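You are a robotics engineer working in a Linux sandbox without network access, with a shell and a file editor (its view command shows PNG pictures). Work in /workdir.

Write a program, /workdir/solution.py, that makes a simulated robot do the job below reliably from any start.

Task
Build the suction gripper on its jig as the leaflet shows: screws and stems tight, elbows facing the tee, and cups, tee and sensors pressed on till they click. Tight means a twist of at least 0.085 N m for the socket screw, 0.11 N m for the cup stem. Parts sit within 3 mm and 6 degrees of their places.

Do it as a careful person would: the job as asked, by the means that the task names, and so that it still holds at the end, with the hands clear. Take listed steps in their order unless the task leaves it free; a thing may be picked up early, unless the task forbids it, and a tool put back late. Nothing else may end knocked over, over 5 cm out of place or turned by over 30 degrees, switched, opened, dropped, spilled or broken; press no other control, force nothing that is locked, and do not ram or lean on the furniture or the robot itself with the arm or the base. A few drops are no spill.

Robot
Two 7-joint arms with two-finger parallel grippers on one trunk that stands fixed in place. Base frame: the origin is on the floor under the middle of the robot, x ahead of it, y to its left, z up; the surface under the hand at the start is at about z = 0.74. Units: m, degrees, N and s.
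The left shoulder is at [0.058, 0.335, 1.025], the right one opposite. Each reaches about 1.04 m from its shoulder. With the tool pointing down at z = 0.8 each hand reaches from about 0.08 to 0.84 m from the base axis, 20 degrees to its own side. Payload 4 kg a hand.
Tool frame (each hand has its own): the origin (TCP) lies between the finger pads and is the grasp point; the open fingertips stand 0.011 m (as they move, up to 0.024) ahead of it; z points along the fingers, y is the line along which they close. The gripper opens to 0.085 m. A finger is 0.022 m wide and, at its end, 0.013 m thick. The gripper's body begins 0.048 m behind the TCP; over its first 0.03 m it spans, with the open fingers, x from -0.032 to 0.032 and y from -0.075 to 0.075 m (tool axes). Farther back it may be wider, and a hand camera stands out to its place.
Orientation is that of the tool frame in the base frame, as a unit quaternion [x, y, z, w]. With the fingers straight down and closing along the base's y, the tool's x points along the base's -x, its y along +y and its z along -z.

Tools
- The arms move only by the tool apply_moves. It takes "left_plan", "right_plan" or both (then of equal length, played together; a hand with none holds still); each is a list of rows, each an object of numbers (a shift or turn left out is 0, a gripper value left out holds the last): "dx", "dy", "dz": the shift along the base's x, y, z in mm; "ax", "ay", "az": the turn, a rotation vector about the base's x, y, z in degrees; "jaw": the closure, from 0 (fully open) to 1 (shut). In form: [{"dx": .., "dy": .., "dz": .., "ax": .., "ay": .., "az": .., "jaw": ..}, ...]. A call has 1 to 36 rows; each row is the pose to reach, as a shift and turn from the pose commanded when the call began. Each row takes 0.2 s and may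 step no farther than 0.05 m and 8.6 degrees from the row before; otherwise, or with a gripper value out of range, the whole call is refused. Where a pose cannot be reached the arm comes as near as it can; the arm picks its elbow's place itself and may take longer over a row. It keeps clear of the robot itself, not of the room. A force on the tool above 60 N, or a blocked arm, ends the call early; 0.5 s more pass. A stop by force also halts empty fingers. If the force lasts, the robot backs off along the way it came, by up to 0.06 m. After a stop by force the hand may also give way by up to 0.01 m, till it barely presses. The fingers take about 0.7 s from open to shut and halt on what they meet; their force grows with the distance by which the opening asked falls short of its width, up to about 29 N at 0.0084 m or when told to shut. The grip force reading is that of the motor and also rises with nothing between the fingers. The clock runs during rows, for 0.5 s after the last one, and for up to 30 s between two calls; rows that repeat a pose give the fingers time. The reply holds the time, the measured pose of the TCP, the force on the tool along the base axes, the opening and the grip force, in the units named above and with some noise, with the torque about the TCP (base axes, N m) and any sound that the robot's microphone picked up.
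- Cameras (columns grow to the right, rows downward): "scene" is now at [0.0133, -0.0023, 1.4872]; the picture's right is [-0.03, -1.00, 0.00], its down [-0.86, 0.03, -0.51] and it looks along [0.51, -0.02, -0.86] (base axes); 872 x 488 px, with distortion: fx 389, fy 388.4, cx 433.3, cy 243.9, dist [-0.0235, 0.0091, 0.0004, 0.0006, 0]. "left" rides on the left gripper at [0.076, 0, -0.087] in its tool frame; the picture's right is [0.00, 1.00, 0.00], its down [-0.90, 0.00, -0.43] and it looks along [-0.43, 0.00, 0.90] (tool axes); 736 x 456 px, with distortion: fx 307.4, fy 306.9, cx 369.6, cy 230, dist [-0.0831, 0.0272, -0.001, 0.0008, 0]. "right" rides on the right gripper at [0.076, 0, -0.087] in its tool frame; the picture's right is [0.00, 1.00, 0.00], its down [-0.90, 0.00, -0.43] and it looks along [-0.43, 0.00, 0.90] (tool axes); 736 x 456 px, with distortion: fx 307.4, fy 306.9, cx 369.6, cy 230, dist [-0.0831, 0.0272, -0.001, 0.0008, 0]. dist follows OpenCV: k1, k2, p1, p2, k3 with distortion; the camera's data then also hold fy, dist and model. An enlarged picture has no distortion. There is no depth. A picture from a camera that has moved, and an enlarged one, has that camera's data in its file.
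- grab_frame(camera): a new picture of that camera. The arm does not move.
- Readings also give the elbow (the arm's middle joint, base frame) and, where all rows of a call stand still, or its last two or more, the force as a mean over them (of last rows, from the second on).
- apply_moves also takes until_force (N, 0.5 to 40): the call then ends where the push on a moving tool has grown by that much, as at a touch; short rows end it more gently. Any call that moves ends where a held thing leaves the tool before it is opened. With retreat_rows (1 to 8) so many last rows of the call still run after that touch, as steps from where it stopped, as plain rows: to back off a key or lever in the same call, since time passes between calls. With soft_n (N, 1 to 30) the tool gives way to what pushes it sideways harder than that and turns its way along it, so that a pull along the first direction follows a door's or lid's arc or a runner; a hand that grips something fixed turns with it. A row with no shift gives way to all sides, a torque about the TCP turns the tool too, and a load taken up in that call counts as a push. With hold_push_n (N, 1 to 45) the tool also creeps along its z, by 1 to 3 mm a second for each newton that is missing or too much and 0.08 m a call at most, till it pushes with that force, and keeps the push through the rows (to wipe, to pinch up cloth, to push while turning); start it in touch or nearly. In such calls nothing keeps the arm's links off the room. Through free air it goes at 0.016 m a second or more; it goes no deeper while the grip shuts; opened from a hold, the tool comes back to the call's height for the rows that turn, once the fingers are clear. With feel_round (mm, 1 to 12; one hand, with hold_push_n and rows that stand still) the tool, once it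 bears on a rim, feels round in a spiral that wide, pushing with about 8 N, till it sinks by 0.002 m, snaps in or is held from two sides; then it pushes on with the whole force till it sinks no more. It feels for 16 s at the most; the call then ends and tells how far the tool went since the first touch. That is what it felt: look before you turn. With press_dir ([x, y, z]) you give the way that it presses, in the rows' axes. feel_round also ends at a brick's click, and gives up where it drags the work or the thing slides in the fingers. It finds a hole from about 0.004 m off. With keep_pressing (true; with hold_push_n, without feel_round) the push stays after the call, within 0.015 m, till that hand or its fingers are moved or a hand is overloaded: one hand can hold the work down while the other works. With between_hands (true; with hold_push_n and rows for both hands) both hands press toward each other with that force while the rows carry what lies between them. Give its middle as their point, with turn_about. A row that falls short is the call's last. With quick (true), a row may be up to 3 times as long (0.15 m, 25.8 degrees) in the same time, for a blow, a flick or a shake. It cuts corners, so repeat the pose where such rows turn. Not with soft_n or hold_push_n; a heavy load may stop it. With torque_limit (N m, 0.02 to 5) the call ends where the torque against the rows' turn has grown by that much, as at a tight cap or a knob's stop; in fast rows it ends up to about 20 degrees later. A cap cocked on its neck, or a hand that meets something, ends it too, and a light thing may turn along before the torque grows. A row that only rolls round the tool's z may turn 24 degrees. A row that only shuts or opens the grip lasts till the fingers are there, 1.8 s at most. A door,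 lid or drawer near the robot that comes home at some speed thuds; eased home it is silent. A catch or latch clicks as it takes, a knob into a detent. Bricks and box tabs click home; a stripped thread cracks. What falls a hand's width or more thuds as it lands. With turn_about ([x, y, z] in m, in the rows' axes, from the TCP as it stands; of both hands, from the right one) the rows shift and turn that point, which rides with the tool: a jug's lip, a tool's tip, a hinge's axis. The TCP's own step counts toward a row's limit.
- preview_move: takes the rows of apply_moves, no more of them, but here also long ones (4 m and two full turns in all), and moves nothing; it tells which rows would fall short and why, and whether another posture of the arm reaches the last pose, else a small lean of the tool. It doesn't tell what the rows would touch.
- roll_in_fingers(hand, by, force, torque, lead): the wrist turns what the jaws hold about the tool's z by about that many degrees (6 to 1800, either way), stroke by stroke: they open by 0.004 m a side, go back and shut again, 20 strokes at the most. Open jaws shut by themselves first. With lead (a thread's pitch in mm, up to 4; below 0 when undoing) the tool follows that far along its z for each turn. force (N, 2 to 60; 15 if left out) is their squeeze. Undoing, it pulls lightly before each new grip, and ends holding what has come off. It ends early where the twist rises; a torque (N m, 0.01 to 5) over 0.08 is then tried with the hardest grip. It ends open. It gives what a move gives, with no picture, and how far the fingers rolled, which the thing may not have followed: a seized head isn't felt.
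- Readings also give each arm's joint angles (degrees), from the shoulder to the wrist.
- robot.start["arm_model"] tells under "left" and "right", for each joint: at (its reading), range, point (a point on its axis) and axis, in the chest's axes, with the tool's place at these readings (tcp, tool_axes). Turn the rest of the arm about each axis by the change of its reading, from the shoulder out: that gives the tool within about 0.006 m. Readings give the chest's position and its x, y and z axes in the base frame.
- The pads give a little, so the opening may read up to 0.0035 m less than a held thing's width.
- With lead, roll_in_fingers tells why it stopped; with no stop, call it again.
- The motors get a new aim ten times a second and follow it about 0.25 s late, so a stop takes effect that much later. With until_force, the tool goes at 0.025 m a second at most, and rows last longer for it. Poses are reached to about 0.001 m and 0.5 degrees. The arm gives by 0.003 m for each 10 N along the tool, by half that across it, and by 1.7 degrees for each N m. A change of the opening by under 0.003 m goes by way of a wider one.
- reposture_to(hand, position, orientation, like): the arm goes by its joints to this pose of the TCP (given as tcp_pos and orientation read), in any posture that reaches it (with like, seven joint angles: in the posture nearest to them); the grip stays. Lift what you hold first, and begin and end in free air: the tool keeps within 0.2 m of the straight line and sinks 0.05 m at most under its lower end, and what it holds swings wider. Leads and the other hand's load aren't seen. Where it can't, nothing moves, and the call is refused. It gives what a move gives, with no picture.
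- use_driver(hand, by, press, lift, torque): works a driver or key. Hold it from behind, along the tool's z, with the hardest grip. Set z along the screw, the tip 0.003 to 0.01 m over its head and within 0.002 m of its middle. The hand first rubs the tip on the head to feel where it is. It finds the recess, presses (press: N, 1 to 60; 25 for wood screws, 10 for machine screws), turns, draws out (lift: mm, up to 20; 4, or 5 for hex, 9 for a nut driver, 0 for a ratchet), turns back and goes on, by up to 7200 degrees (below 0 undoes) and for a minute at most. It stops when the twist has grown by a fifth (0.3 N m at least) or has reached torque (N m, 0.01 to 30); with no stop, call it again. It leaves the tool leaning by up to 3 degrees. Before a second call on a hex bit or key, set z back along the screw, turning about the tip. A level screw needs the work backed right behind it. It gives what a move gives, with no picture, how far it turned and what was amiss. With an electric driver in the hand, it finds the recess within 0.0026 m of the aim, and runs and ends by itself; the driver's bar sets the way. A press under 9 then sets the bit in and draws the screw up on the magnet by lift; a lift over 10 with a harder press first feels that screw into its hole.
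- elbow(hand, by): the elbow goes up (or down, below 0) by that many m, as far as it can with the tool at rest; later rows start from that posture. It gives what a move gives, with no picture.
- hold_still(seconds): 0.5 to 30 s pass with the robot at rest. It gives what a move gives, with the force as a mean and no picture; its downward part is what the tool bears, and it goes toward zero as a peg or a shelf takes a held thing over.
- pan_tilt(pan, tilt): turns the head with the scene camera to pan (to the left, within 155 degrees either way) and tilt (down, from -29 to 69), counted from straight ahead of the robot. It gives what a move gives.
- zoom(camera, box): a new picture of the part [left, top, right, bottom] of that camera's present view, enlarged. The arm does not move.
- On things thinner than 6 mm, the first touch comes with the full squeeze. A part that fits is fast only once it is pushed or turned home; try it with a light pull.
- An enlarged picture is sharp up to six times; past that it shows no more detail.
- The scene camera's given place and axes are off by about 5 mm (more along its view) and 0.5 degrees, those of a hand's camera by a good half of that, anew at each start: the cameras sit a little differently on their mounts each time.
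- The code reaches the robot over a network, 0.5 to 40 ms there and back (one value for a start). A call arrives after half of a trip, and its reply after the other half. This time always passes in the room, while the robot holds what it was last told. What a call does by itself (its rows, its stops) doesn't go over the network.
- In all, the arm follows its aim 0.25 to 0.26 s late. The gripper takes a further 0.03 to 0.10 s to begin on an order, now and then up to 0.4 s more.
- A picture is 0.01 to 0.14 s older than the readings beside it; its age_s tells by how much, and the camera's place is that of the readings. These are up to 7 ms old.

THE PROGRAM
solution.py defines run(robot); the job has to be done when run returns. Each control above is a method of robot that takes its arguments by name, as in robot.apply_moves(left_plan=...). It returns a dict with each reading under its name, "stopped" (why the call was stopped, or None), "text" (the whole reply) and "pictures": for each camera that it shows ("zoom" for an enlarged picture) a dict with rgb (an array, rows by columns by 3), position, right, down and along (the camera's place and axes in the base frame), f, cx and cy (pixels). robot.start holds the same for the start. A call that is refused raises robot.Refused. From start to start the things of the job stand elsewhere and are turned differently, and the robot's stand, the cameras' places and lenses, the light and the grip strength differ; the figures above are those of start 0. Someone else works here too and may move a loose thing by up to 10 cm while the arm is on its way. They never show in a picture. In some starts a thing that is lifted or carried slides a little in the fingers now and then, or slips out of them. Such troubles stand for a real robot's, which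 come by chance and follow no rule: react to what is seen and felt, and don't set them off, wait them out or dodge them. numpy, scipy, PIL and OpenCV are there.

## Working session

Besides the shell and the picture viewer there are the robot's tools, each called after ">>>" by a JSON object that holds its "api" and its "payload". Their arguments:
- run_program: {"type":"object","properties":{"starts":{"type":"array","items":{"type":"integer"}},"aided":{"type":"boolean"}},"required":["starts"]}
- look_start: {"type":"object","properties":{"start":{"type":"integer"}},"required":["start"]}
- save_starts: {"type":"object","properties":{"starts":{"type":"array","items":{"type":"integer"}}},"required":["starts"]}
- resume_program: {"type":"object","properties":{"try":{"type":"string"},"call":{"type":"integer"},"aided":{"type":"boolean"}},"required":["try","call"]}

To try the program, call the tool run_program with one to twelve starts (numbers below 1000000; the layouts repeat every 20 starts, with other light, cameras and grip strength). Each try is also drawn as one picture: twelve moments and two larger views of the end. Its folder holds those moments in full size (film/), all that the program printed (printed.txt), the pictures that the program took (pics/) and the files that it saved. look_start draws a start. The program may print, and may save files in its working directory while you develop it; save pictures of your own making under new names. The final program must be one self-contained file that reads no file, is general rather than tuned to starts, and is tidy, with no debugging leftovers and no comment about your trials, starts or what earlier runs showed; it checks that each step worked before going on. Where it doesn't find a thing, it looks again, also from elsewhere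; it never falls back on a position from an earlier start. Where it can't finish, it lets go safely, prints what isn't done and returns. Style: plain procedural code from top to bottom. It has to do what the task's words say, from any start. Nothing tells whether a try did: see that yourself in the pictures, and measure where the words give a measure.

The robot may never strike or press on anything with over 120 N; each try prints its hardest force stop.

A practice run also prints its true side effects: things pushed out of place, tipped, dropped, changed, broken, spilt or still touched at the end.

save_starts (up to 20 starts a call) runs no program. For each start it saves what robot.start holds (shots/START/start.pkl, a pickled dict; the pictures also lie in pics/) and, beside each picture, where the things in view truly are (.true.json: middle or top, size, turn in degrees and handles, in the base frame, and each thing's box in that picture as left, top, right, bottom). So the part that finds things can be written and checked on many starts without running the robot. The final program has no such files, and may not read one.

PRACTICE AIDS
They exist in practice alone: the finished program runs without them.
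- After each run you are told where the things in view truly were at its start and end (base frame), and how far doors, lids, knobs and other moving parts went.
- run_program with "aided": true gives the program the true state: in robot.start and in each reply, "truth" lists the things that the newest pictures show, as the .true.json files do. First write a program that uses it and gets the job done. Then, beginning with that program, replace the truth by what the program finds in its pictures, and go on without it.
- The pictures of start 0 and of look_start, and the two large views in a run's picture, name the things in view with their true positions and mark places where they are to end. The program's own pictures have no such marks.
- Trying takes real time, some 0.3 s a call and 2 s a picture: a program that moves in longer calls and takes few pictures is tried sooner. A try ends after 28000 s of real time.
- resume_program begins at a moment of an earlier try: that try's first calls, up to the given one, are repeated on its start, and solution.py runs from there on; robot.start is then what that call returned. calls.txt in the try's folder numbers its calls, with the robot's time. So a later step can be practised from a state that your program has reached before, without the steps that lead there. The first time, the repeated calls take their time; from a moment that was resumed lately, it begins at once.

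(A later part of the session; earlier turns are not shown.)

```bash
cd /workdir; md5sum solution.py dev/solution_037.py; cat src/[a-z]_*.py | md5sum; ls runs | tail -15; grep -E "measure_load.*TRUE|< rundown|< ended|< again" runs/038_start*/out.txt | cut -c1-220 | head -150
```

```text
cc52f9607b9ce6f0ae015a1e39c762e6  solution.py
08742b519d75f80a2f7ac63cb212f81a  dev/solution_037.py
08742b519d75f80a2f7ac63cb212f81a  -
037_start121
037_start122
037_start123
038_start103
038_start109
038_start117
038_start121
038_start123
038_start13
038_start16
038_start18
038_start35
038_start49
038_start56
038_start71
runs/038_start103/out.txt:  78.9   < measure_load pic15 = None (0.4 -0.2 51.1 y179.9 l179.3) prior (-0.5 -0.0 50.9 y-180.0 l180.0) TRUE [-0.4, 0.4, 1.1] y-90.0 t2 
runs/038_start103/out.txt: 115.3   < measure_load pic18 = None (-0.6 -0.2 38.4 y-60.1 l179.6) prior (0.4 0.0 38.5 y-60.0 l180.0) TRUE [0.6, 0.3, -0.7] y-118.0 t0 
runs/038_start103/out.txt: 138.1   < measure_load pic21 = None (-1.0 -0.0 38.7 y-60.0 l179.9) prior (-0.1 0.0 38.7 y-60.0 l180.0) TRUE [-0.2, -0.1, 1.4] y-76.0 t1 
runs/038_start103/out.txt: 162.6   < measure_load pic24 = None (-0.3 -0.1 24.0 y-179.9 l179.7) prior (-0.2 -0.0 23.8 y-180.0 l180.0) TRUE [0.2, 0.5, 0.2] y-90.0 t0 
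runs/038_start103/out.txt: 195.5   < measure_load pic27 = None (-0.7 -0.1 39.6 y135.1 l179.8) prior (-0.2 0.0 39.6 y135.0 l180.0) TRUE [-0.4, -0.2, 0.2] y-149.0 t0 
runs/038_start103/out.txt: 276.9  < rundown screw 1 TRUE [-1.1, -0.5, 0.0] y-135.0 t0
runs/038_start103/out.txt: 293.3  < ended screw 1 TRUE [-1.1, -0.5, 0.0] y-176.0 t0
runs/038_start103/out.txt: 337.3  < again screw 1 True TRUE [-1.1, -0.5, 0.0] y17.0 t0
runs/038_start103/out.txt: 346.8  < again screw 1 True TRUE [-1.1, -0.5, 0.0] y17.0 t0
runs/038_start103/out.txt: 356.9  < again screw 1 True TRUE [-1.1, -0.5, 0.0] y15.0 t0
runs/038_start103/out.txt: 376.7   < measure_load pic34 = None (-1.2 -0.1 38.4 y135.0 l179.8) prior (-0.3 0.0 38.5 y135.0 l180.0) TRUE [-0.1, 0.1, 0.5] y-150.0 t2 
runs/038_start103/out.txt: 464.8  < rundown screw 2 TRUE [0.2, -0.2, 0.0] y-1.0 t0
runs/038_start103/out.txt: 474.8  < ended screw 2 TRUE [1.2, -0.2, 0.0] y-3.0 t0
runs/038_start103/out.txt: 486.4  < again screw 2 True TRUE [0.2, -0.2, 0.0] y-3.0 t0
runs/038_start103/out.txt: 502.6  < again screw 2 True TRUE [1.2, -0.2, 0.0] y-4.0 t0
runs/038_start103/out.txt: 520.2  < again screw 2 True TRUE [1.2, -0.2, 0.0] y-5.0 t0
runs/038_start109/out.txt:  81.9   < measure_load pic15 = None (0.7 0.3 42.6 y-90.2 l179.6) prior (0.0 -0.0 42.6 y-90.0 l180.0) TRUE [0.6, 0.3, 0.9] y-90.0 t0 
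runs/038_start109/out.txt: 121.7   < measure_load pic18 = None (-1.6 -0.1 38.8 y-90.0 l179.7) prior (-0.6 0.0 38.9 y-90.0 l180.0) TRUE [0.6, 0.1, 1.2] y-91.0 t1 
runs/038_start109/out.txt: 145.1   < measure_load pic21 = None (0.0 -0.0 39.0 y-75.0 l180.0) prior (0.1 0.0 39.0 y-75.0 l180.0) TRUE [-0.5, 0.7, 1.6] y-46.0 t2 
runs/038_start109/out.txt: 171.5   < measure_load pic24 = None (0.3 -0.1 23.9 y179.7 l179.4) prior (0.2 -0.0 23.5 y180.0 l180.0) TRUE [-0.8, -0.1, 0.4] y-90.0 t0 
runs/038_start109/out.txt: 177.2   < measure_load pic25 = None (0.3 -0.1 23.9 y179.7 l179.4) prior (0.2 -0.0 23.5 y180.0 l180.0) TRUE [-0.1, 0.8, 0.7] y-91.0 t0 
runs/038_start109/out.txt: 275.8   < measure_load pic34 = None (-0.4 0.0 38.9 y45.0 l179.8) prior (0.2 -0.0 38.9 y45.0 l180.0) TRUE [1.6, 0.9, 2.3] y-83.0 t1 
runs/038_start109/out.txt: 365.1  < rundown screw 1 TRUE [-0.1, -0.1, 0.0] y69.0 t0
runs/038_start109/out.txt: 374.8  < ended screw 1 TRUE [-0.1, -0.1, 0.0] y67.0 t0
runs/038_start109/out.txt: 385.2  < again screw 1 True TRUE [-0.1, -0.1, 0.0] y66.0 t0
runs/038_start109/out.txt: 395.5  < again screw 1 True TRUE [-0.1, -0.1, 0.0] y65.0 t0
runs/038_start109/out.txt: 405.6  < again screw 1 True TRUE [-0.1, -0.1, 0.0] y65.0 t0
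runs/038_start109/out.txt: 598.6   < measure_load pic59 = None (1.1 0.0 39.0 y90.3 l179.9) prior (0.0 0.0 38.9 y90.3 l180.0) TRUE [1.4, -1.0, -1.7] y133.0 t1 
runs/038_start109/out.txt: 604.1   < measure_load pic60 = None (1.1 0.0 39.0 y90.3 l180.0) prior (0.0 0.0 38.9 y90.3 l180.0) TRUE [0.1, 0.1, -2.1] y132.0 t1 
runs/038_start109/out.txt: 609.2   < measure_load pic61 = None (-0.0 0.0 40.7 y90.3 l180.0) prior (0.0 0.0 40.7 y90.3 l180.0) TRUE [-0.4, 0.0, -0.2] y133.0 t1 
runs/038_start109/out.txt: 694.1  < rundown screw 2 TRUE [-0.2, -0.7, 0.0] y-73.0 t0
runs/038_start109/out.txt: 714.8  < ended screw 2 TRUE [0.8, -0.7, 0.0] y-76.0 t0
runs/038_start109/out.txt: 736.4  < again screw 2 True TRUE [-0.2, -0.7, 0.0] y-77.0 t0
runs/038_start109/out.txt: 758.7  < again screw 2 True TRUE [0.8, -0.7, 0.0] y-79.0 t0
runs/038_start109/out.txt: 768.4  < again screw 2 True TRUE [0.8, -0.7, 0.0] y-80.0 t0
runs/038_start117/out.txt: 158.2   < measure_load pic23 = None (-1.4 0.3 44.2 y-90.1 l179.6) prior (-1.5 -0.0 44.1 y-90.0 l180.0) TRUE [-0.2, 0.2, 1.3] y90.0 t0 
runs/038_start117/out.txt: 617.4   < measure_load pic71 = None (-0.4 -0.1 39.2 y-120.0 l179.9) prior (0.0 0.0 39.2 y-120.0 l180.0) TRUE [0.6, -0.7, 0.9] y-65.0 t1 
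runs/038_start117/out.txt: 640.2   < measure_load pic74 = None (0.1 0.1 39.4 y-90.0 l179.7) prior (-0.1 -0.0 39.4 y-90.0 l180.0) TRUE [0.3, 0.2, -1.7] y-150.0 t2 
runs/038_start117/out.txt: 664.1   < measure_load pic77 = None (-0.6 -0.1 23.6 y179.9 l179.6) prior (-0.6 -0.0 23.5 y180.0 l180.0) TRUE [-1.4, 0.4, 0.1] y-91.0 t0 
runs/038_start117/out.txt: 669.7   < measure_load pic78 = None (-0.6 -0.1 23.6 y179.9 l179.6) prior (-0.6 -0.0 23.5 y180.0 l180.0) TRUE [-0.4, 0.3, 1.2] y-91.0 t0 
runs/038_start117/out.txt: 704.6   < measure_load pic81 = None (0.3 0.1 38.7 y-149.9 l179.8) prior (0.3 0.0 38.6 y-150.0 l180.0) TRUE [0.7, -0.4, 0.1] y-106.0 t1 
runs/038_start117/out.txt: 786.1  < rundown screw 1 TRUE [0.8, 0.2, 0.0] y52.0 t0
runs/038_start117/out.txt: 806.1  < ended screw 1 TRUE [0.8, 0.2, 0.0] y48.0 t0
runs/038_start117/out.txt: 826.2  < again screw 1 True TRUE [0.8, 0.2, 0.0] y48.0 t0
runs/038_start117/out.txt: 846.5  < again screw 1 True TRUE [0.8, 0.2, 0.0] y46.0 t0
runs/038_start117/out.txt: 867.5  < again screw 1 True TRUE [0.8, 0.2, 0.0] y46.0 t0
runs/038_start121/out.txt:  79.6   < measure_load pic15 = None (0.5 -0.3 44.6 y-179.9 l179.7) prior (0.4 0.0 44.3 y180.0 l180.0) TRUE [1.2, 0.1, -0.1] y-91.0 t0 
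runs/038_start121/out.txt: 115.9   < measure_load pic18 = None (0.1 -0.2 38.8 y-90.1 l179.8) prior (0.3 -0.0 38.9 y-90.0 l180.0) TRUE [-0.0, 0.1, 0.1] y-90.0 t1 
runs/038_start121/out.txt: 138.7   < measure_load pic21 = None (0.4 0.0 38.5 y-75.0 l179.9) prior (0.7 -0.0 38.5 y-75.0 l180.0) TRUE [-0.9, -0.2, 0.8] y-61.0 t1 
runs/038_start121/out.txt: 164.2   < measure_load pic24 = None (-0.4 -0.1 23.6 y-179.8 l179.8) prior (-0.1 -0.0 23.5 y-180.0 l180.0) TRUE [0.1, -0.1, -0.3] y-91.0 t0 
runs/038_start121/out.txt: 169.9   < measure_load pic25 = None (-0.4 -0.1 23.7 y-179.8 l179.9) prior (-0.1 -0.0 23.5 y-180.0 l180.0) TRUE [0.4, 0.1, 0.5] y-91.0 t0 
runs/038_start121/out.txt: 198.7   < measure_load pic28 = None (-0.1 -0.1 38.6 y45.1 l179.8) prior (-0.2 -0.0 38.5 y45.0 l180.0) TRUE [-0.6, 0.6, 0.3] y-78.0 t1 
runs/038_start121/out.txt: 288.1  < rundown screw 1 TRUE [-0.0, -0.1, 0.0] y84.0 t0
runs/038_start121/out.txt: 298.1  < ended screw 1 TRUE [-0.0, -0.1, 0.0] y79.0 t0
runs/038_start121/out.txt: 307.8  < again screw 1 True TRUE [-0.0, -0.1, 0.0] y77.0 t0
runs/038_start121/out.txt: 317.0  < again screw 1 True TRUE [-0.0, -0.1, 0.0] y76.0 t0
runs/038_start121/out.txt: 325.9  < again screw 1 True TRUE [-0.0, -0.1, 0.0] y75.0 t0
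runs/038_start121/out.txt: 348.7   < measure_load pic35 = None (-1.0 -0.0 39.2 y45.0 l179.9) prior (-0.4 -0.0 39.2 y45.0 l180.0) TRUE [0.0, 1.1, -0.3] y-93.0 t0 
runs/038_start121/out.txt: 420.9  < rundown screw 2 TRUE [-0.3, -0.0, 1.0] y-142.0 t0
runs/038_start121/out.txt: 512.8  < ended screw 2 TRUE [0.7, -0.0, 0.0] y62.0 t0
runs/038_start121/out.txt: 523.8  < again screw 2 True TRUE [0.7, -0.0, 0.0] y61.0 t0
runs/038_start121/out.txt: 534.0  < again screw 2 True TRUE [0.7, -0.0, 0.0] y60.0 t0
runs/038_start121/out.txt: 544.3  < again screw 2 True TRUE [0.7, -0.0, 0.0] y60.0 t0
runs/038_start123/out.txt: 133.3   < measure_load pic19 = None (-1.2 -0.1 50.3 y-0.1 l178.9) prior (-0.4 0.0 50.4 y-0.0 l180.0) TRUE [0.1, 0.6, 1.0] y-90.0 t2 
runs/038_start123/out.txt: 169.0   < measure_load pic22 = None (-0.1 0.0 38.7 y-60.0 l179.8) prior (0.1 0.0 38.7 y-60.0 l180.0) TRUE [-0.6, 0.0, -0.8] y-121.0 t1 
runs/038_start123/out.txt: 191.8   < measure_load pic25 = None (0.2 0.2 39.2 y-60.1 l179.6) prior (-0.2 -0.0 39.1 y-60.0 l180.0) TRUE [-0.5, -0.1, 1.0] y-61.0 t1 
runs/038_start123/out.txt: 217.8   < measure_load pic28 = None (0.3 -0.1 23.7 y-180.0 l179.5) prior (0.2 -0.0 23.4 y-180.0 l180.0) TRUE [-0.3, 0.9, 0.9] y-91.0 t0 
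runs/038_start123/out.txt: 250.5   < measure_load pic31 = None (0.4 -0.1 39.1 y135.0 l179.9) prior (0.1 -0.0 39.0 y135.0 l180.0) TRUE [-0.5, -0.3, -0.6] y-133.0 t0 
runs/038_start123/out.txt: 337.8  < rundown screw 1 TRUE [-0.3, -0.0, 0.0] y35.0 t0
runs/038_start123/out.txt: 346.1  < ended screw 1 TRUE [-0.3, -0.0, 0.0] y23.0 t0
runs/038_start123/out.txt: 355.2  < again screw 1 True TRUE [-0.3, -0.0, 0.0] y21.0 t0
runs/038_start123/out.txt: 364.4  < again screw 1 True TRUE [-0.3, -0.0, 0.0] y20.0 t0
runs/038_start123/out.txt: 374.5  < again screw 1 True TRUE [-0.3, -0.0, 0.0] y18.0 t0
runs/038_start123/out.txt: 507.4   < measure_load pic42 = None (-0.4 -0.2 38.9 y-90.0 l179.7) prior (0.0 0.0 38.9 y-90.0 l180.0) TRUE [-1.2, 1.1, 2.2] y99.0 t1 
runs/038_start123/out.txt: 599.1  < rundown screw 2 TRUE [-1.3, 0.3, 0.0] y-106.0 t0
runs/038_start123/out.txt: 611.6  < ended screw 2 TRUE [-0.3, 0.3, 0.0] y-112.0 t0
runs/038_start123/out.txt: 622.4  < again screw 2 True TRUE [-0.3, 0.3, 0.0] y-114.0 t0
runs/038_start123/out.txt: 632.6  < again screw 2 True TRUE [-0.3, 0.3, 0.0] y-114.0 t0
runs/038_start123/out.txt: 643.4  < again screw 2 True TRUE [-0.3, 0.3, 0.0] y-115.0 t0
runs/038_start13/out.txt:  81.6   < measure_load pic15 = None (0.0 -0.2 44.5 y179.9 l179.8) prior (0.1 0.0 44.2 y-180.0 l180.0) TRUE [0.6, -0.2, -0.2] y90.0 t0 
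runs/038_start13/out.txt: 118.3   < measure_load pic18 = None (-0.9 -0.0 38.7 y-90.0 l179.7) prior (-0.3 0.0 38.7 y-90.0 l180.0) TRUE [-0.9, -0.1, 0.0] y-90.0 t2 
runs/038_start13/out.txt: 142.1   < measure_load pic21 = None (-0.7 -0.0 38.5 y-75.0 l179.8) prior (-0.1 -0.0 38.6 y-75.0 l180.0) TRUE [-0.4, -0.6, 0.2] y-149.0 t0 
runs/038_start13/out.txt: 165.8   < measure_load pic24 = None (0.1 -0.1 23.7 y179.9 l179.7) prior (0.3 0.0 23.4 y-180.0 l180.0) TRUE [0.2, 0.3, -0.0] y-89.0 t0 
runs/038_start13/out.txt: 394.7   < measure_load pic46 = None (-2.1 -0.0 38.7 y180.0 l179.9) prior (0.0 0.0 38.9 y180.0 l180.0) TRUE [1.3, 1.4, 1.7] y-179.0 t2 
runs/038_start13/out.txt: 480.8  < rundown screw 1 TRUE [-0.5, 0.3, 0.0] y-23.0 t0
runs/038_start13/out.txt: 489.2  < ended screw 1 TRUE [-0.5, 0.3, 0.0] y-30.0 t0
runs/038_start13/out.txt: 497.1  < again screw 1 True TRUE [-0.5, 0.3, 0.0] y-31.0 t0
runs/038_start13/out.txt: 506.5  < again screw 1 True TRUE [-0.5, 0.3, 0.0] y-33.0 t0
runs/038_start13/out.txt: 514.7  < again screw 1 True TRUE [-0.5, 0.3, 0.0] y-33.0 t0
runs/038_start13/out.txt: 536.6   < measure_load pic53 = None (-0.4 0.1 39.0 y45.0 l179.8) prior (-0.5 0.0 39.0 y45.0 l180.0) TRUE [-0.2, -0.8, -0.7] y-105.0 t1 
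runs/038_start13/out.txt: 619.5  < rundown screw 2 TRUE [0.4, -0.2, 0.0] y-98.0 t0
runs/038_start13/out.txt: 659.4  < ended screw 2 TRUE [1.4, -0.2, 0.0] y46.0 t0
runs/038_start13/out.txt: 681.5  < again screw 2 True TRUE [1.4, -0.2, 0.0] y45.0 t0
runs/038_start13/out.txt: 702.7  < again screw 2 True TRUE [1.4, -0.2, 0.0] y44.0 t0
runs/038_start13/out.txt: 724.4  < again screw 2 True TRUE [1.4, -0.2, 0.0] y43.0 t0
runs/038_start16/out.txt:  81.2   < measure_load pic15 = None (-0.3 -0.1 44.0 y179.9 l179.8) prior (0.0 -0.0 43.9 y-180.0 l180.0) TRUE [0.7, -0.4, -0.0] y-90.0 t0 
runs/038_start16/out.txt: 117.8   < measure_load pic18 = None (1.8 -0.1 39.2 y-45.0 l179.7) prior (-0.0 0.0 39.1 y-45.0 l180.0) TRUE [0.3, 0.8, 0.0] y-137.0 t1 
runs/038_start16/out.txt: 140.5   < measure_load pic21 = None (-2.0 0.2 38.5 y-45.0 l179.4) prior (-0.5 0.0 38.6 y-45.0 l180.0) TRUE [-1.0, -0.8, -0.4] y177.0 t1 
runs/038_start16/out.txt: 171.8   < measure_load pic24 = None (-0.1 -0.1 24.1 y0.1 l179.9) prior (-0.0 0.0 23.8 y-0.0 l180.0) TRUE [-0.4, -0.4, -1.3] y-90.0 t0 
runs/038_start16/out.txt: 215.9   < measure_load pic27 = None (-2.6 0.0 38.6 y150.0 l180.0) prior (-0.2 0.0 38.8 y150.0 l180.0) TRUE [-1.4, -0.6, -0.1] y180.0 t4 
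runs/038_start16/out.txt: 304.1  < rundown screw 1 TRUE [-0.7, 0.4, 0.0] y-23.0 t0
runs/038_start16/out.txt: 367.4  < ended screw 1 TRUE [-0.7, 0.4, 0.0] y-32.0 t0
runs/038_start16/out.txt: 376.8  < again screw 1 True TRUE [-0.7, 0.4, 0.0] y-33.0 t0
runs/038_start16/out.txt: 385.2  < again screw 1 True TRUE [-0.7, 0.4, 0.0] y-33.0 t0
runs/038_start16/out.txt: 394.9  < again screw 1 True TRUE [-0.7, 0.4, 0.0] y-34.0 t0
runs/038_start16/out.txt: 420.2   < measure_load pic34 = None (1.3 -0.1 39.3 y135.0 l179.9) prior (-0.3 0.0 39.1 y135.0 l180.0) TRUE [-1.3, -0.7, -0.7] y-152.0 t0 
runs/038_start16/out.txt: 506.4  < rundown screw 2 TRUE [-0.5, -1.2, 0.0] y4.0 t0
runs/038_start16/out.txt: 517.7  < ended screw 2 TRUE [0.5, -1.2, 0.0] y-1.0 t0
runs/038_start16/out.txt: 528.9  < again screw 2 True TRUE [0.5, -1.2, 0.0] y-3.0 t0
runs/038_start16/out.txt: 541.0  < again screw 2 True TRUE [0.5, -1.2, 0.0] y-5.0 t0
runs/038_start16/out.txt: 552.1  < again screw 2 True TRUE [0.5, -1.2, 0.0] y-5.0 t0
runs/038_start18/out.txt: 194.6   < measure_load pic25 = None (-0.7 0.1 44.1 y-0.6 l179.7) prior (-0.2 -0.0 43.9 y0.0 l180.0) TRUE [0.6, -0.3, 1.1] y-90.0 t1 
runs/038_start18/out.txt: 230.7   < measure_load pic28 = None (0.5 -0.0 38.9 y-105.0 l179.8) prior (0.1 -0.0 38.8 y-105.0 l180.0) TRUE [-0.8, 0.5, -0.6] y-76.0 t1 
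runs/038_start18/out.txt: 253.8   < measure_load pic31 = None (-0.4 -0.1 38.5 y-90.0 l180.0) prior (0.1 0.0 38.5 y-90.0 l180.0) TRUE [-0.5, -0.4, 1.1] y-46.0 t1 
runs/038_start18/out.txt: 279.2   < measure_load pic34 = None (0.3 -0.1 23.5 y180.0 l179.6) prior (-0.1 0.0 23.2 y180.0 l180.0) TRUE [0.5, 1.9, -0.1] y-91.0 t0 
runs/038_start18/out.txt: 307.3   < measure_load pic37 = None (-1.2 -0.2 38.6 y30.1 l179.7) prior (-0.3 0.0 38.6 y30.0 l180.0) TRUE [-0.7, -0.4, -0.0] y-61.0 t1 
runs/038_start18/out.txt: 382.6  < rundown screw 1 TRUE [0.7, 1.1, 1.0] y-45.0 t0
runs/038_start18/out.txt: 444.0  < ended screw 1 TRUE [-0.3, 1.1, 0.0] y92.0 t0
runs/038_start18/out.txt: 453.6  < again screw 1 True TRUE [-0.3, 1.1, 0.0] y91.0 t0
runs/038_start18/out.txt: 462.4  < again screw 1 True TRUE [-0.3, 1.1, 0.0] y90.0 t0
runs/038_start18/out.txt: 470.6  < again screw 1 True TRUE [-0.3, 1.1, 0.0] y89.0 t0
runs/038_start18/out.txt: 496.6   < measure_load pic44 = None (0.2 -0.1 39.0 y45.0 l179.8) prior (-0.2 -0.0 39.0 y45.0 l180.0) TRUE [0.5, 0.8, 0.1] y-89.0 t1 
runs/038_start18/out.txt: 571.6  < rundown screw 2 TRUE [-0.1, 0.4, 0.0] y-99.0 t0
runs/038_start18/out.txt: 625.2  < ended screw 2 TRUE [-0.1, 0.4, 0.0] y60.0 t0
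runs/038_start18/out.txt: 636.6  < again screw 2 True TRUE [-0.1, 0.4, 0.0] y58.0 t0
runs/038_start18/out.txt: 648.4  < again screw 2 True TRUE [-0.1, 0.4, 0.0] y57.0 t0
runs/038_start18/out.txt: 663.2  < again screw 2 True TRUE [-0.1, 0.4, 0.0] y55.0 t0
runs/038_start35/out.txt:  80.0   < measure_load pic15 = None (-0.5 0.1 42.6 y-90.2 l179.7) prior (-0.5 0.0 42.5 y-90.0 l180.0) TRUE [-0.2, 0.2, -0.8] y-89.0 t0 
runs/038_start35/out.txt: 119.5   < measure_load pic18 = None (-1.0 -0.1 38.9 y-105.0 l179.5) prior (0.1 0.0 39.0 y-105.0 l180.0) TRUE [-0.3, -0.5, 0.1] y-74.0 t1 
runs/038_start35/out.txt: 142.9   < measure_load pic21 = None (0.0 0.1 39.1 y-90.1 l180.0) prior (-0.1 0.0 39.0 y-90.0 l180.0) TRUE [-1.3, 0.4, -0.1] y-29.0 t2 
runs/038_start35/out.txt: 169.3   < measure_load pic24 = None (-6.0 -0.1 23.4 y180.0 l179.8) prior (-5.2 0.0 23.2 y-180.0 l180.0) TRUE [-0.6, -0.2, 0.5] y-89.0 t0 
runs/038_start35/out.txt: 198.3   < measure_load pic27 = None (0.4 0.1 38.9 y45.0 l179.8) prior (-0.1 -0.0 38.8 y45.0 l180.0) TRUE [0.2, 0.0, 0.7] y-75.0 t2 
runs/038_start35/out.txt: 277.5  < rundown screw 1 TRUE [-0.8, -0.1, 0.0] y-97.0 t0
runs/038_start35/out.txt: 324.6  < ended screw 1 TRUE [-0.8, -0.1, 0.0] y78.0 t0
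runs/038_start35/out.txt: 335.6  < again screw 1 True TRUE [-0.8, -0.1, 0.0] y75.0 t0
runs/038_start35/out.txt: 346.4  < again screw 1 True TRUE [-0.8, -0.1, 0.0] y74.0 t0
runs/038_start35/out.txt: 356.3  < again screw 1 True TRUE [-0.8, -0.1, 0.0] y74.0 t0
runs/038_start35/out.txt: 380.3   < measure_load pic34 = None (0.7 -0.2 39.7 y44.8 l179.7) prior (1.3 0.0 39.7 y45.0 l180.0) TRUE [0.0, -0.6, -0.6] y-105.0 t0 
runs/038_start35/out.txt: 458.9  < rundown screw 2 TRUE [-1.1, -0.2, 0.0] y-97.0 t0
runs/038_start35/out.txt: 499.7  < ended screw 2 TRUE [-0.1, -0.2, 0.0] y53.0 t0
runs/038_start35/out.txt: 511.6  < again screw 2 True TRUE [-0.1, -0.2, 0.0] y50.0 t0
runs/038_start35/out.txt: 531.2  < again screw 2 True TRUE [-0.1, -0.2, 0.0] y49.0 t0
runs/038_start35/out.txt: 550.6  < again screw 2 True TRUE [-0.1, -0.2, 0.0] y48.0 t0
runs/038_start49/out.txt:  83.0   < measure_load pic15 = None (-0.8 0.1 43.2 y-89.8 l179.9) prior (0.2 -0.0 43.0 y-90.0 l180.0) TRUE [0.3, 1.1, -0.9] y-90.0 t0 
runs/038_start49/out.txt: 123.2   < measure_load pic18 = None (-1.3 -0.1 38.9 y-89.8 l179.8) prior (-0.8 0.0 39.0 y-90.0 l180.0) TRUE [-1.5, 2.0, 0.4] y-90.0 t1 
runs/038_start49/out.txt: 147.4   < measure_load pic21 = None (1.5 0.0 38.6 y-75.0 l179.6) prior (0.4 0.0 38.4 y-75.0 l180.0) TRUE [0.6, -0.0, 0.2] y-62.0 t1 
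runs/038_start49/out.txt: 173.3   < measure_load pic24 = None (1.2 -0.1 23.0 y179.9 l179.8) prior (0.5 0.0 22.8 y180.0 l180.0) TRUE [-0.2, -1.0, -1.3] y-89.0 t0 
runs/038_start49/out.txt: 202.3   < measure_load pic27 = None (1.1 0.1 39.2 y45.0 l179.8) prior (0.3 -0.0 39.1 y45.0 l180.0) TRUE [-0.9, 0.6, -0.7] y-90.0 t0 
runs/038_start49/out.txt: 286.3  < rundown screw 1 TRUE [-1.6, 0.3, 0.0] y-86.0 t0
runs/038_start49/out.txt: 338.7  < ended screw 1 TRUE [-1.6, 0.3, 0.0] y64.0 t0
```

```bash
cd /workdir; cat dev/main_p38.py; cat src/h_building.py
```

```text
for _n in list(STEPS)[6:]: del STEPS[_n]
def line_up(name, allowed): pass
_sh=screw_home
def screw_home(h,n):
    r=_sh(h,n)
    for i in range(3):
        if not r: break
        ok=tighten(h,n); withdraw(h,18,20); view_of(h,n); log('< again',n,ok,truth_near(n,_mid(n,seat_of(n))))
    return r
_rd=run_down
def run_down(h,n):
    _rd(h,n); view_of(h,n); log('< rundown',n,truth_near(n,_mid(n,seat_of(n))))
CAP[0]=900
_run=run
def run(robot):
    try: _run(robot)
    except Exception:
        traceback.print_exc(file=OUT); print("STOPPED BY", repr(sys.exc_info()[1]))


# ---------------------------------------------------------------- building in

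def landmarks(point):
    """The assembly as a shape with only those edges near the point that have no play: no fittings, no hexagons."""
    edges = np.vstack([BODIES[name]["edges"] for name in BUILT if kind_of(name) in ("block", "dowel", "bar", "stem")])
    x, y, z = (edges[:, :3] - (*point[:2], TABLE + PARTS["stem"].seat)).T
    return dict(joined(*(BODIES[name] for name in BUILT)), skin=NOTHING["skin"],
                edges=edges[(np.hypot(x, y) < 75) & (abs(z - 14.5) > 6.5)])


def sight_assembly(picture, name, screen):
    """Finds in a hand's picture what the part goes on. Notes the assembly's pose, and tells whether it was seen."""
    base, on_jig = STATE["assembly"], name in ("block", "bar")
    shape = BODIES["jig"] if on_jig else landmarks(seat_of(name)[:3, 3])
    screen = joined(screen, *(BODIES[other] for other in (BUILT if on_jig else ["jig"])))
    shape, turns = placed(shape, inv(base)), [0] if on_jig else np.arange(-4.5, 4.6, 0.5)
    guesses = [nudged(base, turn=(0, 0, angle)) for angle in turns]
    guess, _ = best_match(picture, shape, guesses, grid(3, 0.75), 1, screen)
    seen, share = fitted([picture], shape, guess, (1.6, 1.6, 0.5, 0.1, 0.1, 3), screen, 1.5, base)
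    if share < 0.35:
        guess, _ = best_match(picture, shape, guesses, grid(30, 1.5), 1.5, screen)
        seen, share = fitted([picture], shape, guess, (1.6, 1.6, 0.5, 0.1, 0.1, 3), screen, 2)
        share -= 0.2
    if share > 0.35 and on_jig:
        put("jig", seen @ inv(base) @ THINGS["jig"])
        note_assembly(seen @ pose(yaw=-turn_between(base, seen)[2]))
    elif share > 0.35:
        note_assembly(seen)
    return share > 0.35


def view_of(hand, name):
    """A picture of the part's place on the assembly."""
    part = PARTS[kind_of(name)]
    return photo(hand, seat_of(name, part.entry - part.seat)[:3, 3], 210 if name in ("block", "bar") else 130)


def push_down(depth, force):
    hand = LOAD["hand"]
    glide(hand, nudged(AIMS[hand][0], (0, 0, -depth)), step=1.2, until_force=force)


def is_fast(hand):
    """Tries the held part with a light pull."""
    start = AIMS[hand][0]
    for _ in range(7):
        play(hand, [row((0, 0, 0.9))] * 3)
        if reading(hand, "mean force")[2] < -1.8:
            glide(hand, start)
            return True
    return False


def press_till_click(hand):
    """Presses harder and harder and then eases off, which lets a jammed part slip home. Tells whether it clicked."""
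    most = 0.7 * float(reading(hand, "gripper_force"))
    for force in (*np.linspace(8, most, 5), 12, 4):
        if STATE["clicked"] or not holding():
            break
        play(hand, [row()] * 5, hold_push_n=force)
    return STATE["clicked"]


def about(hand, point):
    return ((point - AIMS[hand][0][:3, 3]) / 1000).tolist()


def start_thread(hand):
    """Gives the held part its first turn under a light push, and tells whether the thread has caught."""
    start = AIMS[hand][0]
    angle = np.clip((160 - SIDE[hand] * reading(hand, "joint angles")[6]) / 0.9, 60, 295)
    play(hand, [row(turn=(0, 0, -angle * part)) for part in np.linspace(0, 1, 37)[1:]],
         hold_push_n=4, turn_about=about(hand, load_pose()[:3, 3]))
    if holding() and is_fast(hand):
        return True
    follow(hand, route(AIMS[hand][0], nudged(start, (0, 0, 14)), spin=-turn_between(start, AIMS[hand][0])[2] % 360))
    return False


def tool_over(name, turn, height):
    """The tool's pose with the held part that high over its entry.

    The end of the bar dips when a sensor is pressed into it, so a sensor leans outward by as much.
    """
    part = PARTS[kind_of(name)]
    dip = 2.5 * np.sign(STEPS[name][0]) * (kind_of(name) == "sensor")
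    return seat_of(name, part.entry - part.seat + height) @ pose(pitch=dip) @ pose(yaw=turn) @ inv(LOAD["pose"])


def insert():
    """Brings the held part to its seat and puts it in: home, clicked, or with its thread caught."""
    name, hand = LOAD["name"], LOAD["hand"]
    kind = kind_of(name)
    part = PARTS[kind]
    depth = part.entry - part.seat
    turn = placing(hand, name, LOAD["pose"], LOAD["width"])
    if turn is None or not carry(tool_over(name, turn, 9)):
        return False
    presses = 0
    for attempt in range(7):
        if not holding() or presses == 2:
            return False
        picture = view_of(hand, name)
        measure_load(picture)
        if lean(LOAD["pose"]) < 150 or not sight_assembly(picture, name, load_screen(picture)):
            return False
        entry, STATE["clicked"] = seat_of(name, depth), False
        glide(hand, tool_over(name, turn, 3))
        push_down(depth + 5, 4 if kind == "cup" else 5)
        sunk = entry[2, 3] - load_pose()[2, 3]
        if sunk < -1.5:
            for key in ("pose", "prior"):
                LOAD[key] = nudged(LOAD[key], (0, 0, -sunk))
        elif sunk < part.inside and attempt >= 2 and holding():
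            play(hand, [row()] * 3, hold_push_n=6 if kind == "cup" else 9, feel_round=3, press_dir=[0, 0, -1])
        elif 3 < sunk < depth - 1.5 and kind not in THREADS and holding():
            push_down(depth + 2 - sunk, 8)
        if STATE["clicked"] or not holding():
            return STATE["clicked"]
        if entry[2, 3] - load_pose()[2, 3] >= part.inside and norm((load_pose() - entry)[:2, 3]) < 6:
            if kind not in FASTENED or (start_thread(hand) if kind in THREADS else press_till_click(hand)):
                return True
            presses += kind in CLICKING
        start = AIMS[hand][0]
        glide(hand, nudged(start, (0, 0, entry[2, 3] + 9 - load_pose()[2, 3])), step=4)
        glide(hand, tool_over(name, turn, 9))
    return False


def rolling(angle):
    """Rows that roll a tool that points down, counter-clockwise as seen from above."""
    count = int(abs(angle) / 24) + 1
    return [row(turn=(0, 0, angle * part)) for part in np.arange(1, count + 1) / count]


def run_down(hand, name):
    """Turns a part down its thread in long strokes, with a grip so light that it slips at the end.

    At a screw the fingertips keep just over the dowels, and so lose its head shortly before it is home.
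    """
    kind, width = kind_of(name), top_width(name)
    height = TABLE + (94.2 if kind == "screw" else PARTS[kind].entry + PARTS[kind].grip - 3)
    set_opening(hand, width + 8)
    glide(hand, downward(*seat_of(name)[:2, 3], height + tip(width), tool_yaw(tool(hand))))
    for _ in range(THREADS[kind].strokes):
        back = rolling(np.clip(SIDE[hand] * reading(hand, "joint angles")[6] + 150, 10, 320))
        play(hand, back + [dict(back[-1], jaw=jaw(width - 6))])
        stroke = rolling(-300)
        if opening(hand) < width - 3 or play(hand, stroke + [dict(stroke[-1], jaw=jaw(width + 8))])["stopped"]:
            break
    set_opening(hand, width + 8)
    glide(hand, nudged(AIMS[hand][0], (0, 0, 4)))
    play(hand, rolling(SIDE[hand] * reading(hand, "joint angles")[6]))


def twist(hand, axis):
    """The twist in N m with which the gripped part resists being tightened."""
    lever = np.array(about(hand, axis))
    return (reading(hand, "ft_torque") - np.cross(lever, reading(hand, "wrist_force")))[2]


def surely_over(twists, least):
    """Tells whether the last few noisy readings show a twist over the least one."""
    return any(np.mean(twists[-count:]) > least + 0.065 / np.sqrt(count) for count in range(1, len(twists) + 1))


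def tighten(hand, name):
    """Tightens a screw by its head or a stem by its hexagon, and tells whether the twist was reached.

    The screw is held off the middle of the pads and turned in short strokes, as the dowels stand beside it.
    """
    kind, seat = kind_of(name), seat_of(name)
    width, spare, height, aside, sweep, pace = (9, 7, 14.8, 7, 52, 5) if kind == "screw" else (18, 10, 14.5, 0, 100, 3)
    facing = wrapped(heading(seat[:3, 0]) - tool_yaw(tool(hand)), 180) + tool_yaw(tool(hand))
    level = downward(*seat[:2, 3], seat[2, 3] + height + tip(width), facing)
    level = level @ pose(x=aside * np.sign(level[:3, 0] @ (seat[:3, 3] - STATE["assembly"][:3, 3])))
    centre = pose(*seat[:3, 3])
    set_opening(hand, width + spare)
    glide(hand, at_height(centre @ pose(yaw=sweep / 2) @ inv(centre) @ level, tool(hand)[2, 3]))
    for stroke in range(40):
        left = sweep - 7 * (stroke % 3)
        glide(hand, centre @ pose(yaw=left - sweep / 2) @ inv(centre) @ level, step=6)
        if not close_on(hand, width):
            break
        reply = play(hand, [row(turn=(0, 0, -angle)) for angle in np.linspace(0, left, left // pace + 1)[1:]],
                     turn_about=about(hand, seat[:3, 3]), torque_limit=THREADS[kind].tight)
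        twists = []
        while reply["stopped"] and turn_between(level, tool(hand))[2] > -sweep / 2 and len(twists) < 50:
            play(hand, [row(turn=(0, 0, -2.5))], turn_about=about(hand, seat[:3, 3]))
            twists.append(twist(hand, seat[:3, 3]))
            if surely_over(twists, THREADS[kind].tight + 0.012):
                return True
        set_opening(hand, width + spare)
    return False


def seen_on_assembly(picture, name):
    """The part's pose at or over its seat, as a hand's picture shows it; None if it does not."""
    kind = kind_of(name)
    own = placed(fingers(picture["opening"]), picture["tool"])
    if not sight_assembly(picture, name, joined(own, placed(SHAPES[kind], seat_of(name)))):
        return None
    seat = seat_of(name)
    screen = hiding(picture, seat[:3, 3], [name])
    lifts = np.outer(np.arange(-1, PARTS[kind].entry - PARTS[kind].seat + 2), (0, 0, 1))
    span = 0 if kind in ROUND else 30 if kind in ("stem", "elbow") else 6
    turns = np.linspace(-span, span, 1 + 2 * int(span * size_of(kind) / 200))
    frame, score = best_match(picture, SHAPES[kind], [nudged(seat, turn=(0, 0, a)) for a in turns], lifts, 1, screen)
    leeway = 2 if name in ("block", "bar") else 0.4
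    frame, share = fitted([picture], SHAPES[kind], frame, (leeway, leeway, 1, 0.5, 0.5, 4), screen, 1.5 + leeway)
    return frame if fit_of(kind, score, share) > 0.66 else None


def is_home(name, frame):
    return frame is not None and frame[2, 3] < seat_of(name)[2, 3] + 2.5


def inspect(hand, name, views):
    """The part's pose at or over its seat, or None. Looks from so many other sides too till it is seen home."""
    frame = seen_on_assembly(view_of(hand, name), name)
    top = seat_of(name, SHAPES[kind_of(name)]["corners"][:, 2].max() + 2)[:3, 3]
    for hand, goal in itertools.islice(viewpoints(top), views):
        if is_home(name, frame):
            break
        travel(hand, goal, WIDE)
        seen = seen_on_assembly(view_of(hand, name), name)
        frame = frame if seen is None else seen
    return frame


def let_go():
    withdraw(LOAD["hand"], 28 if kind_of(LOAD["name"]) == "stem" else LOAD["width"] + 9)


def screw_home(hand, name):
    """Turns in a part whose thread has caught, and tells whether it stays in its seat."""
    run_down(hand, name)
    for _ in range(2):
        if tighten(hand, name):
            return True
        let_go()
        if seen_on_assembly(view_of(hand, name), name) is None:
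            return False
    FLAWS.append(f"{name} could not be shown to be tight")
    return True


def fetch_and_insert(name, grip):
    """Does with a gripped part what the grip was chosen for. Tells whether it went into its seat."""
    in_seat = grip.use == "build in" and norm((load_pose() - seat_of(name))[:2, 3]) < 3
    if in_seat and kind_of(name) in FASTENED and is_fast(grip.hand):
        return True
    lift(grip.hand, [(0, 0, 14)] if in_seat else way_out(grip.hand))
    return (grip.use == "build in" or (grip.use == "hand over" and hand_over())) and insert()


def bring_home(name, grip):
    """Goes on with a gripped part till it has left the fingers. Tells whether it then sits in its place."""
    kind, done = kind_of(name), fetch_and_insert(name, grip)
    hand = LOAD["hand"]
    LAST_SEEN[name] = np.array([*load_pose()[:2, 3], TABLE + 20])
    if not done and holding():
        set_down()
        return False
    if not done and norm((load_pose() - seat_of(name))[:2, 3]) > 25:
        return False
    done = done and (kind not in THREADS or screw_home(hand, name))
    let_go()
    if done and kind in FASTENED:
        return True
    frame = inspect(hand, name, 3 if done else 1)
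    if frame is not None:
        put(name, frame)
    return kind not in FASTENED and is_home(name, frame)


def build_in(name, patience=1500):
    """Fetches a part from wherever it is and builds it in, trying for so many seconds. Tells whether it is in."""
    tried, failures, until = [], [], clock() + patience
    while clock() < until:
        if name not in THINGS and not any(search(name, doubts, until) for doubts in (failures, [])):
            return False
        grip = choose_grip(name, tried)
        if grip is None:
            if not (push_out(name) or clear_away(name)):
                forget(name)
            tried.clear()
            continue
        tried.append(grip)
        if not pick(name, grip):
            failures.append(LAST_SEEN[name])
        elif bring_home(name, grip):
            BUILT.append(name)
            note_assembly(THINGS[name] if name in ("block", "bar") else STATE["assembly"])
            return True
    return False
```

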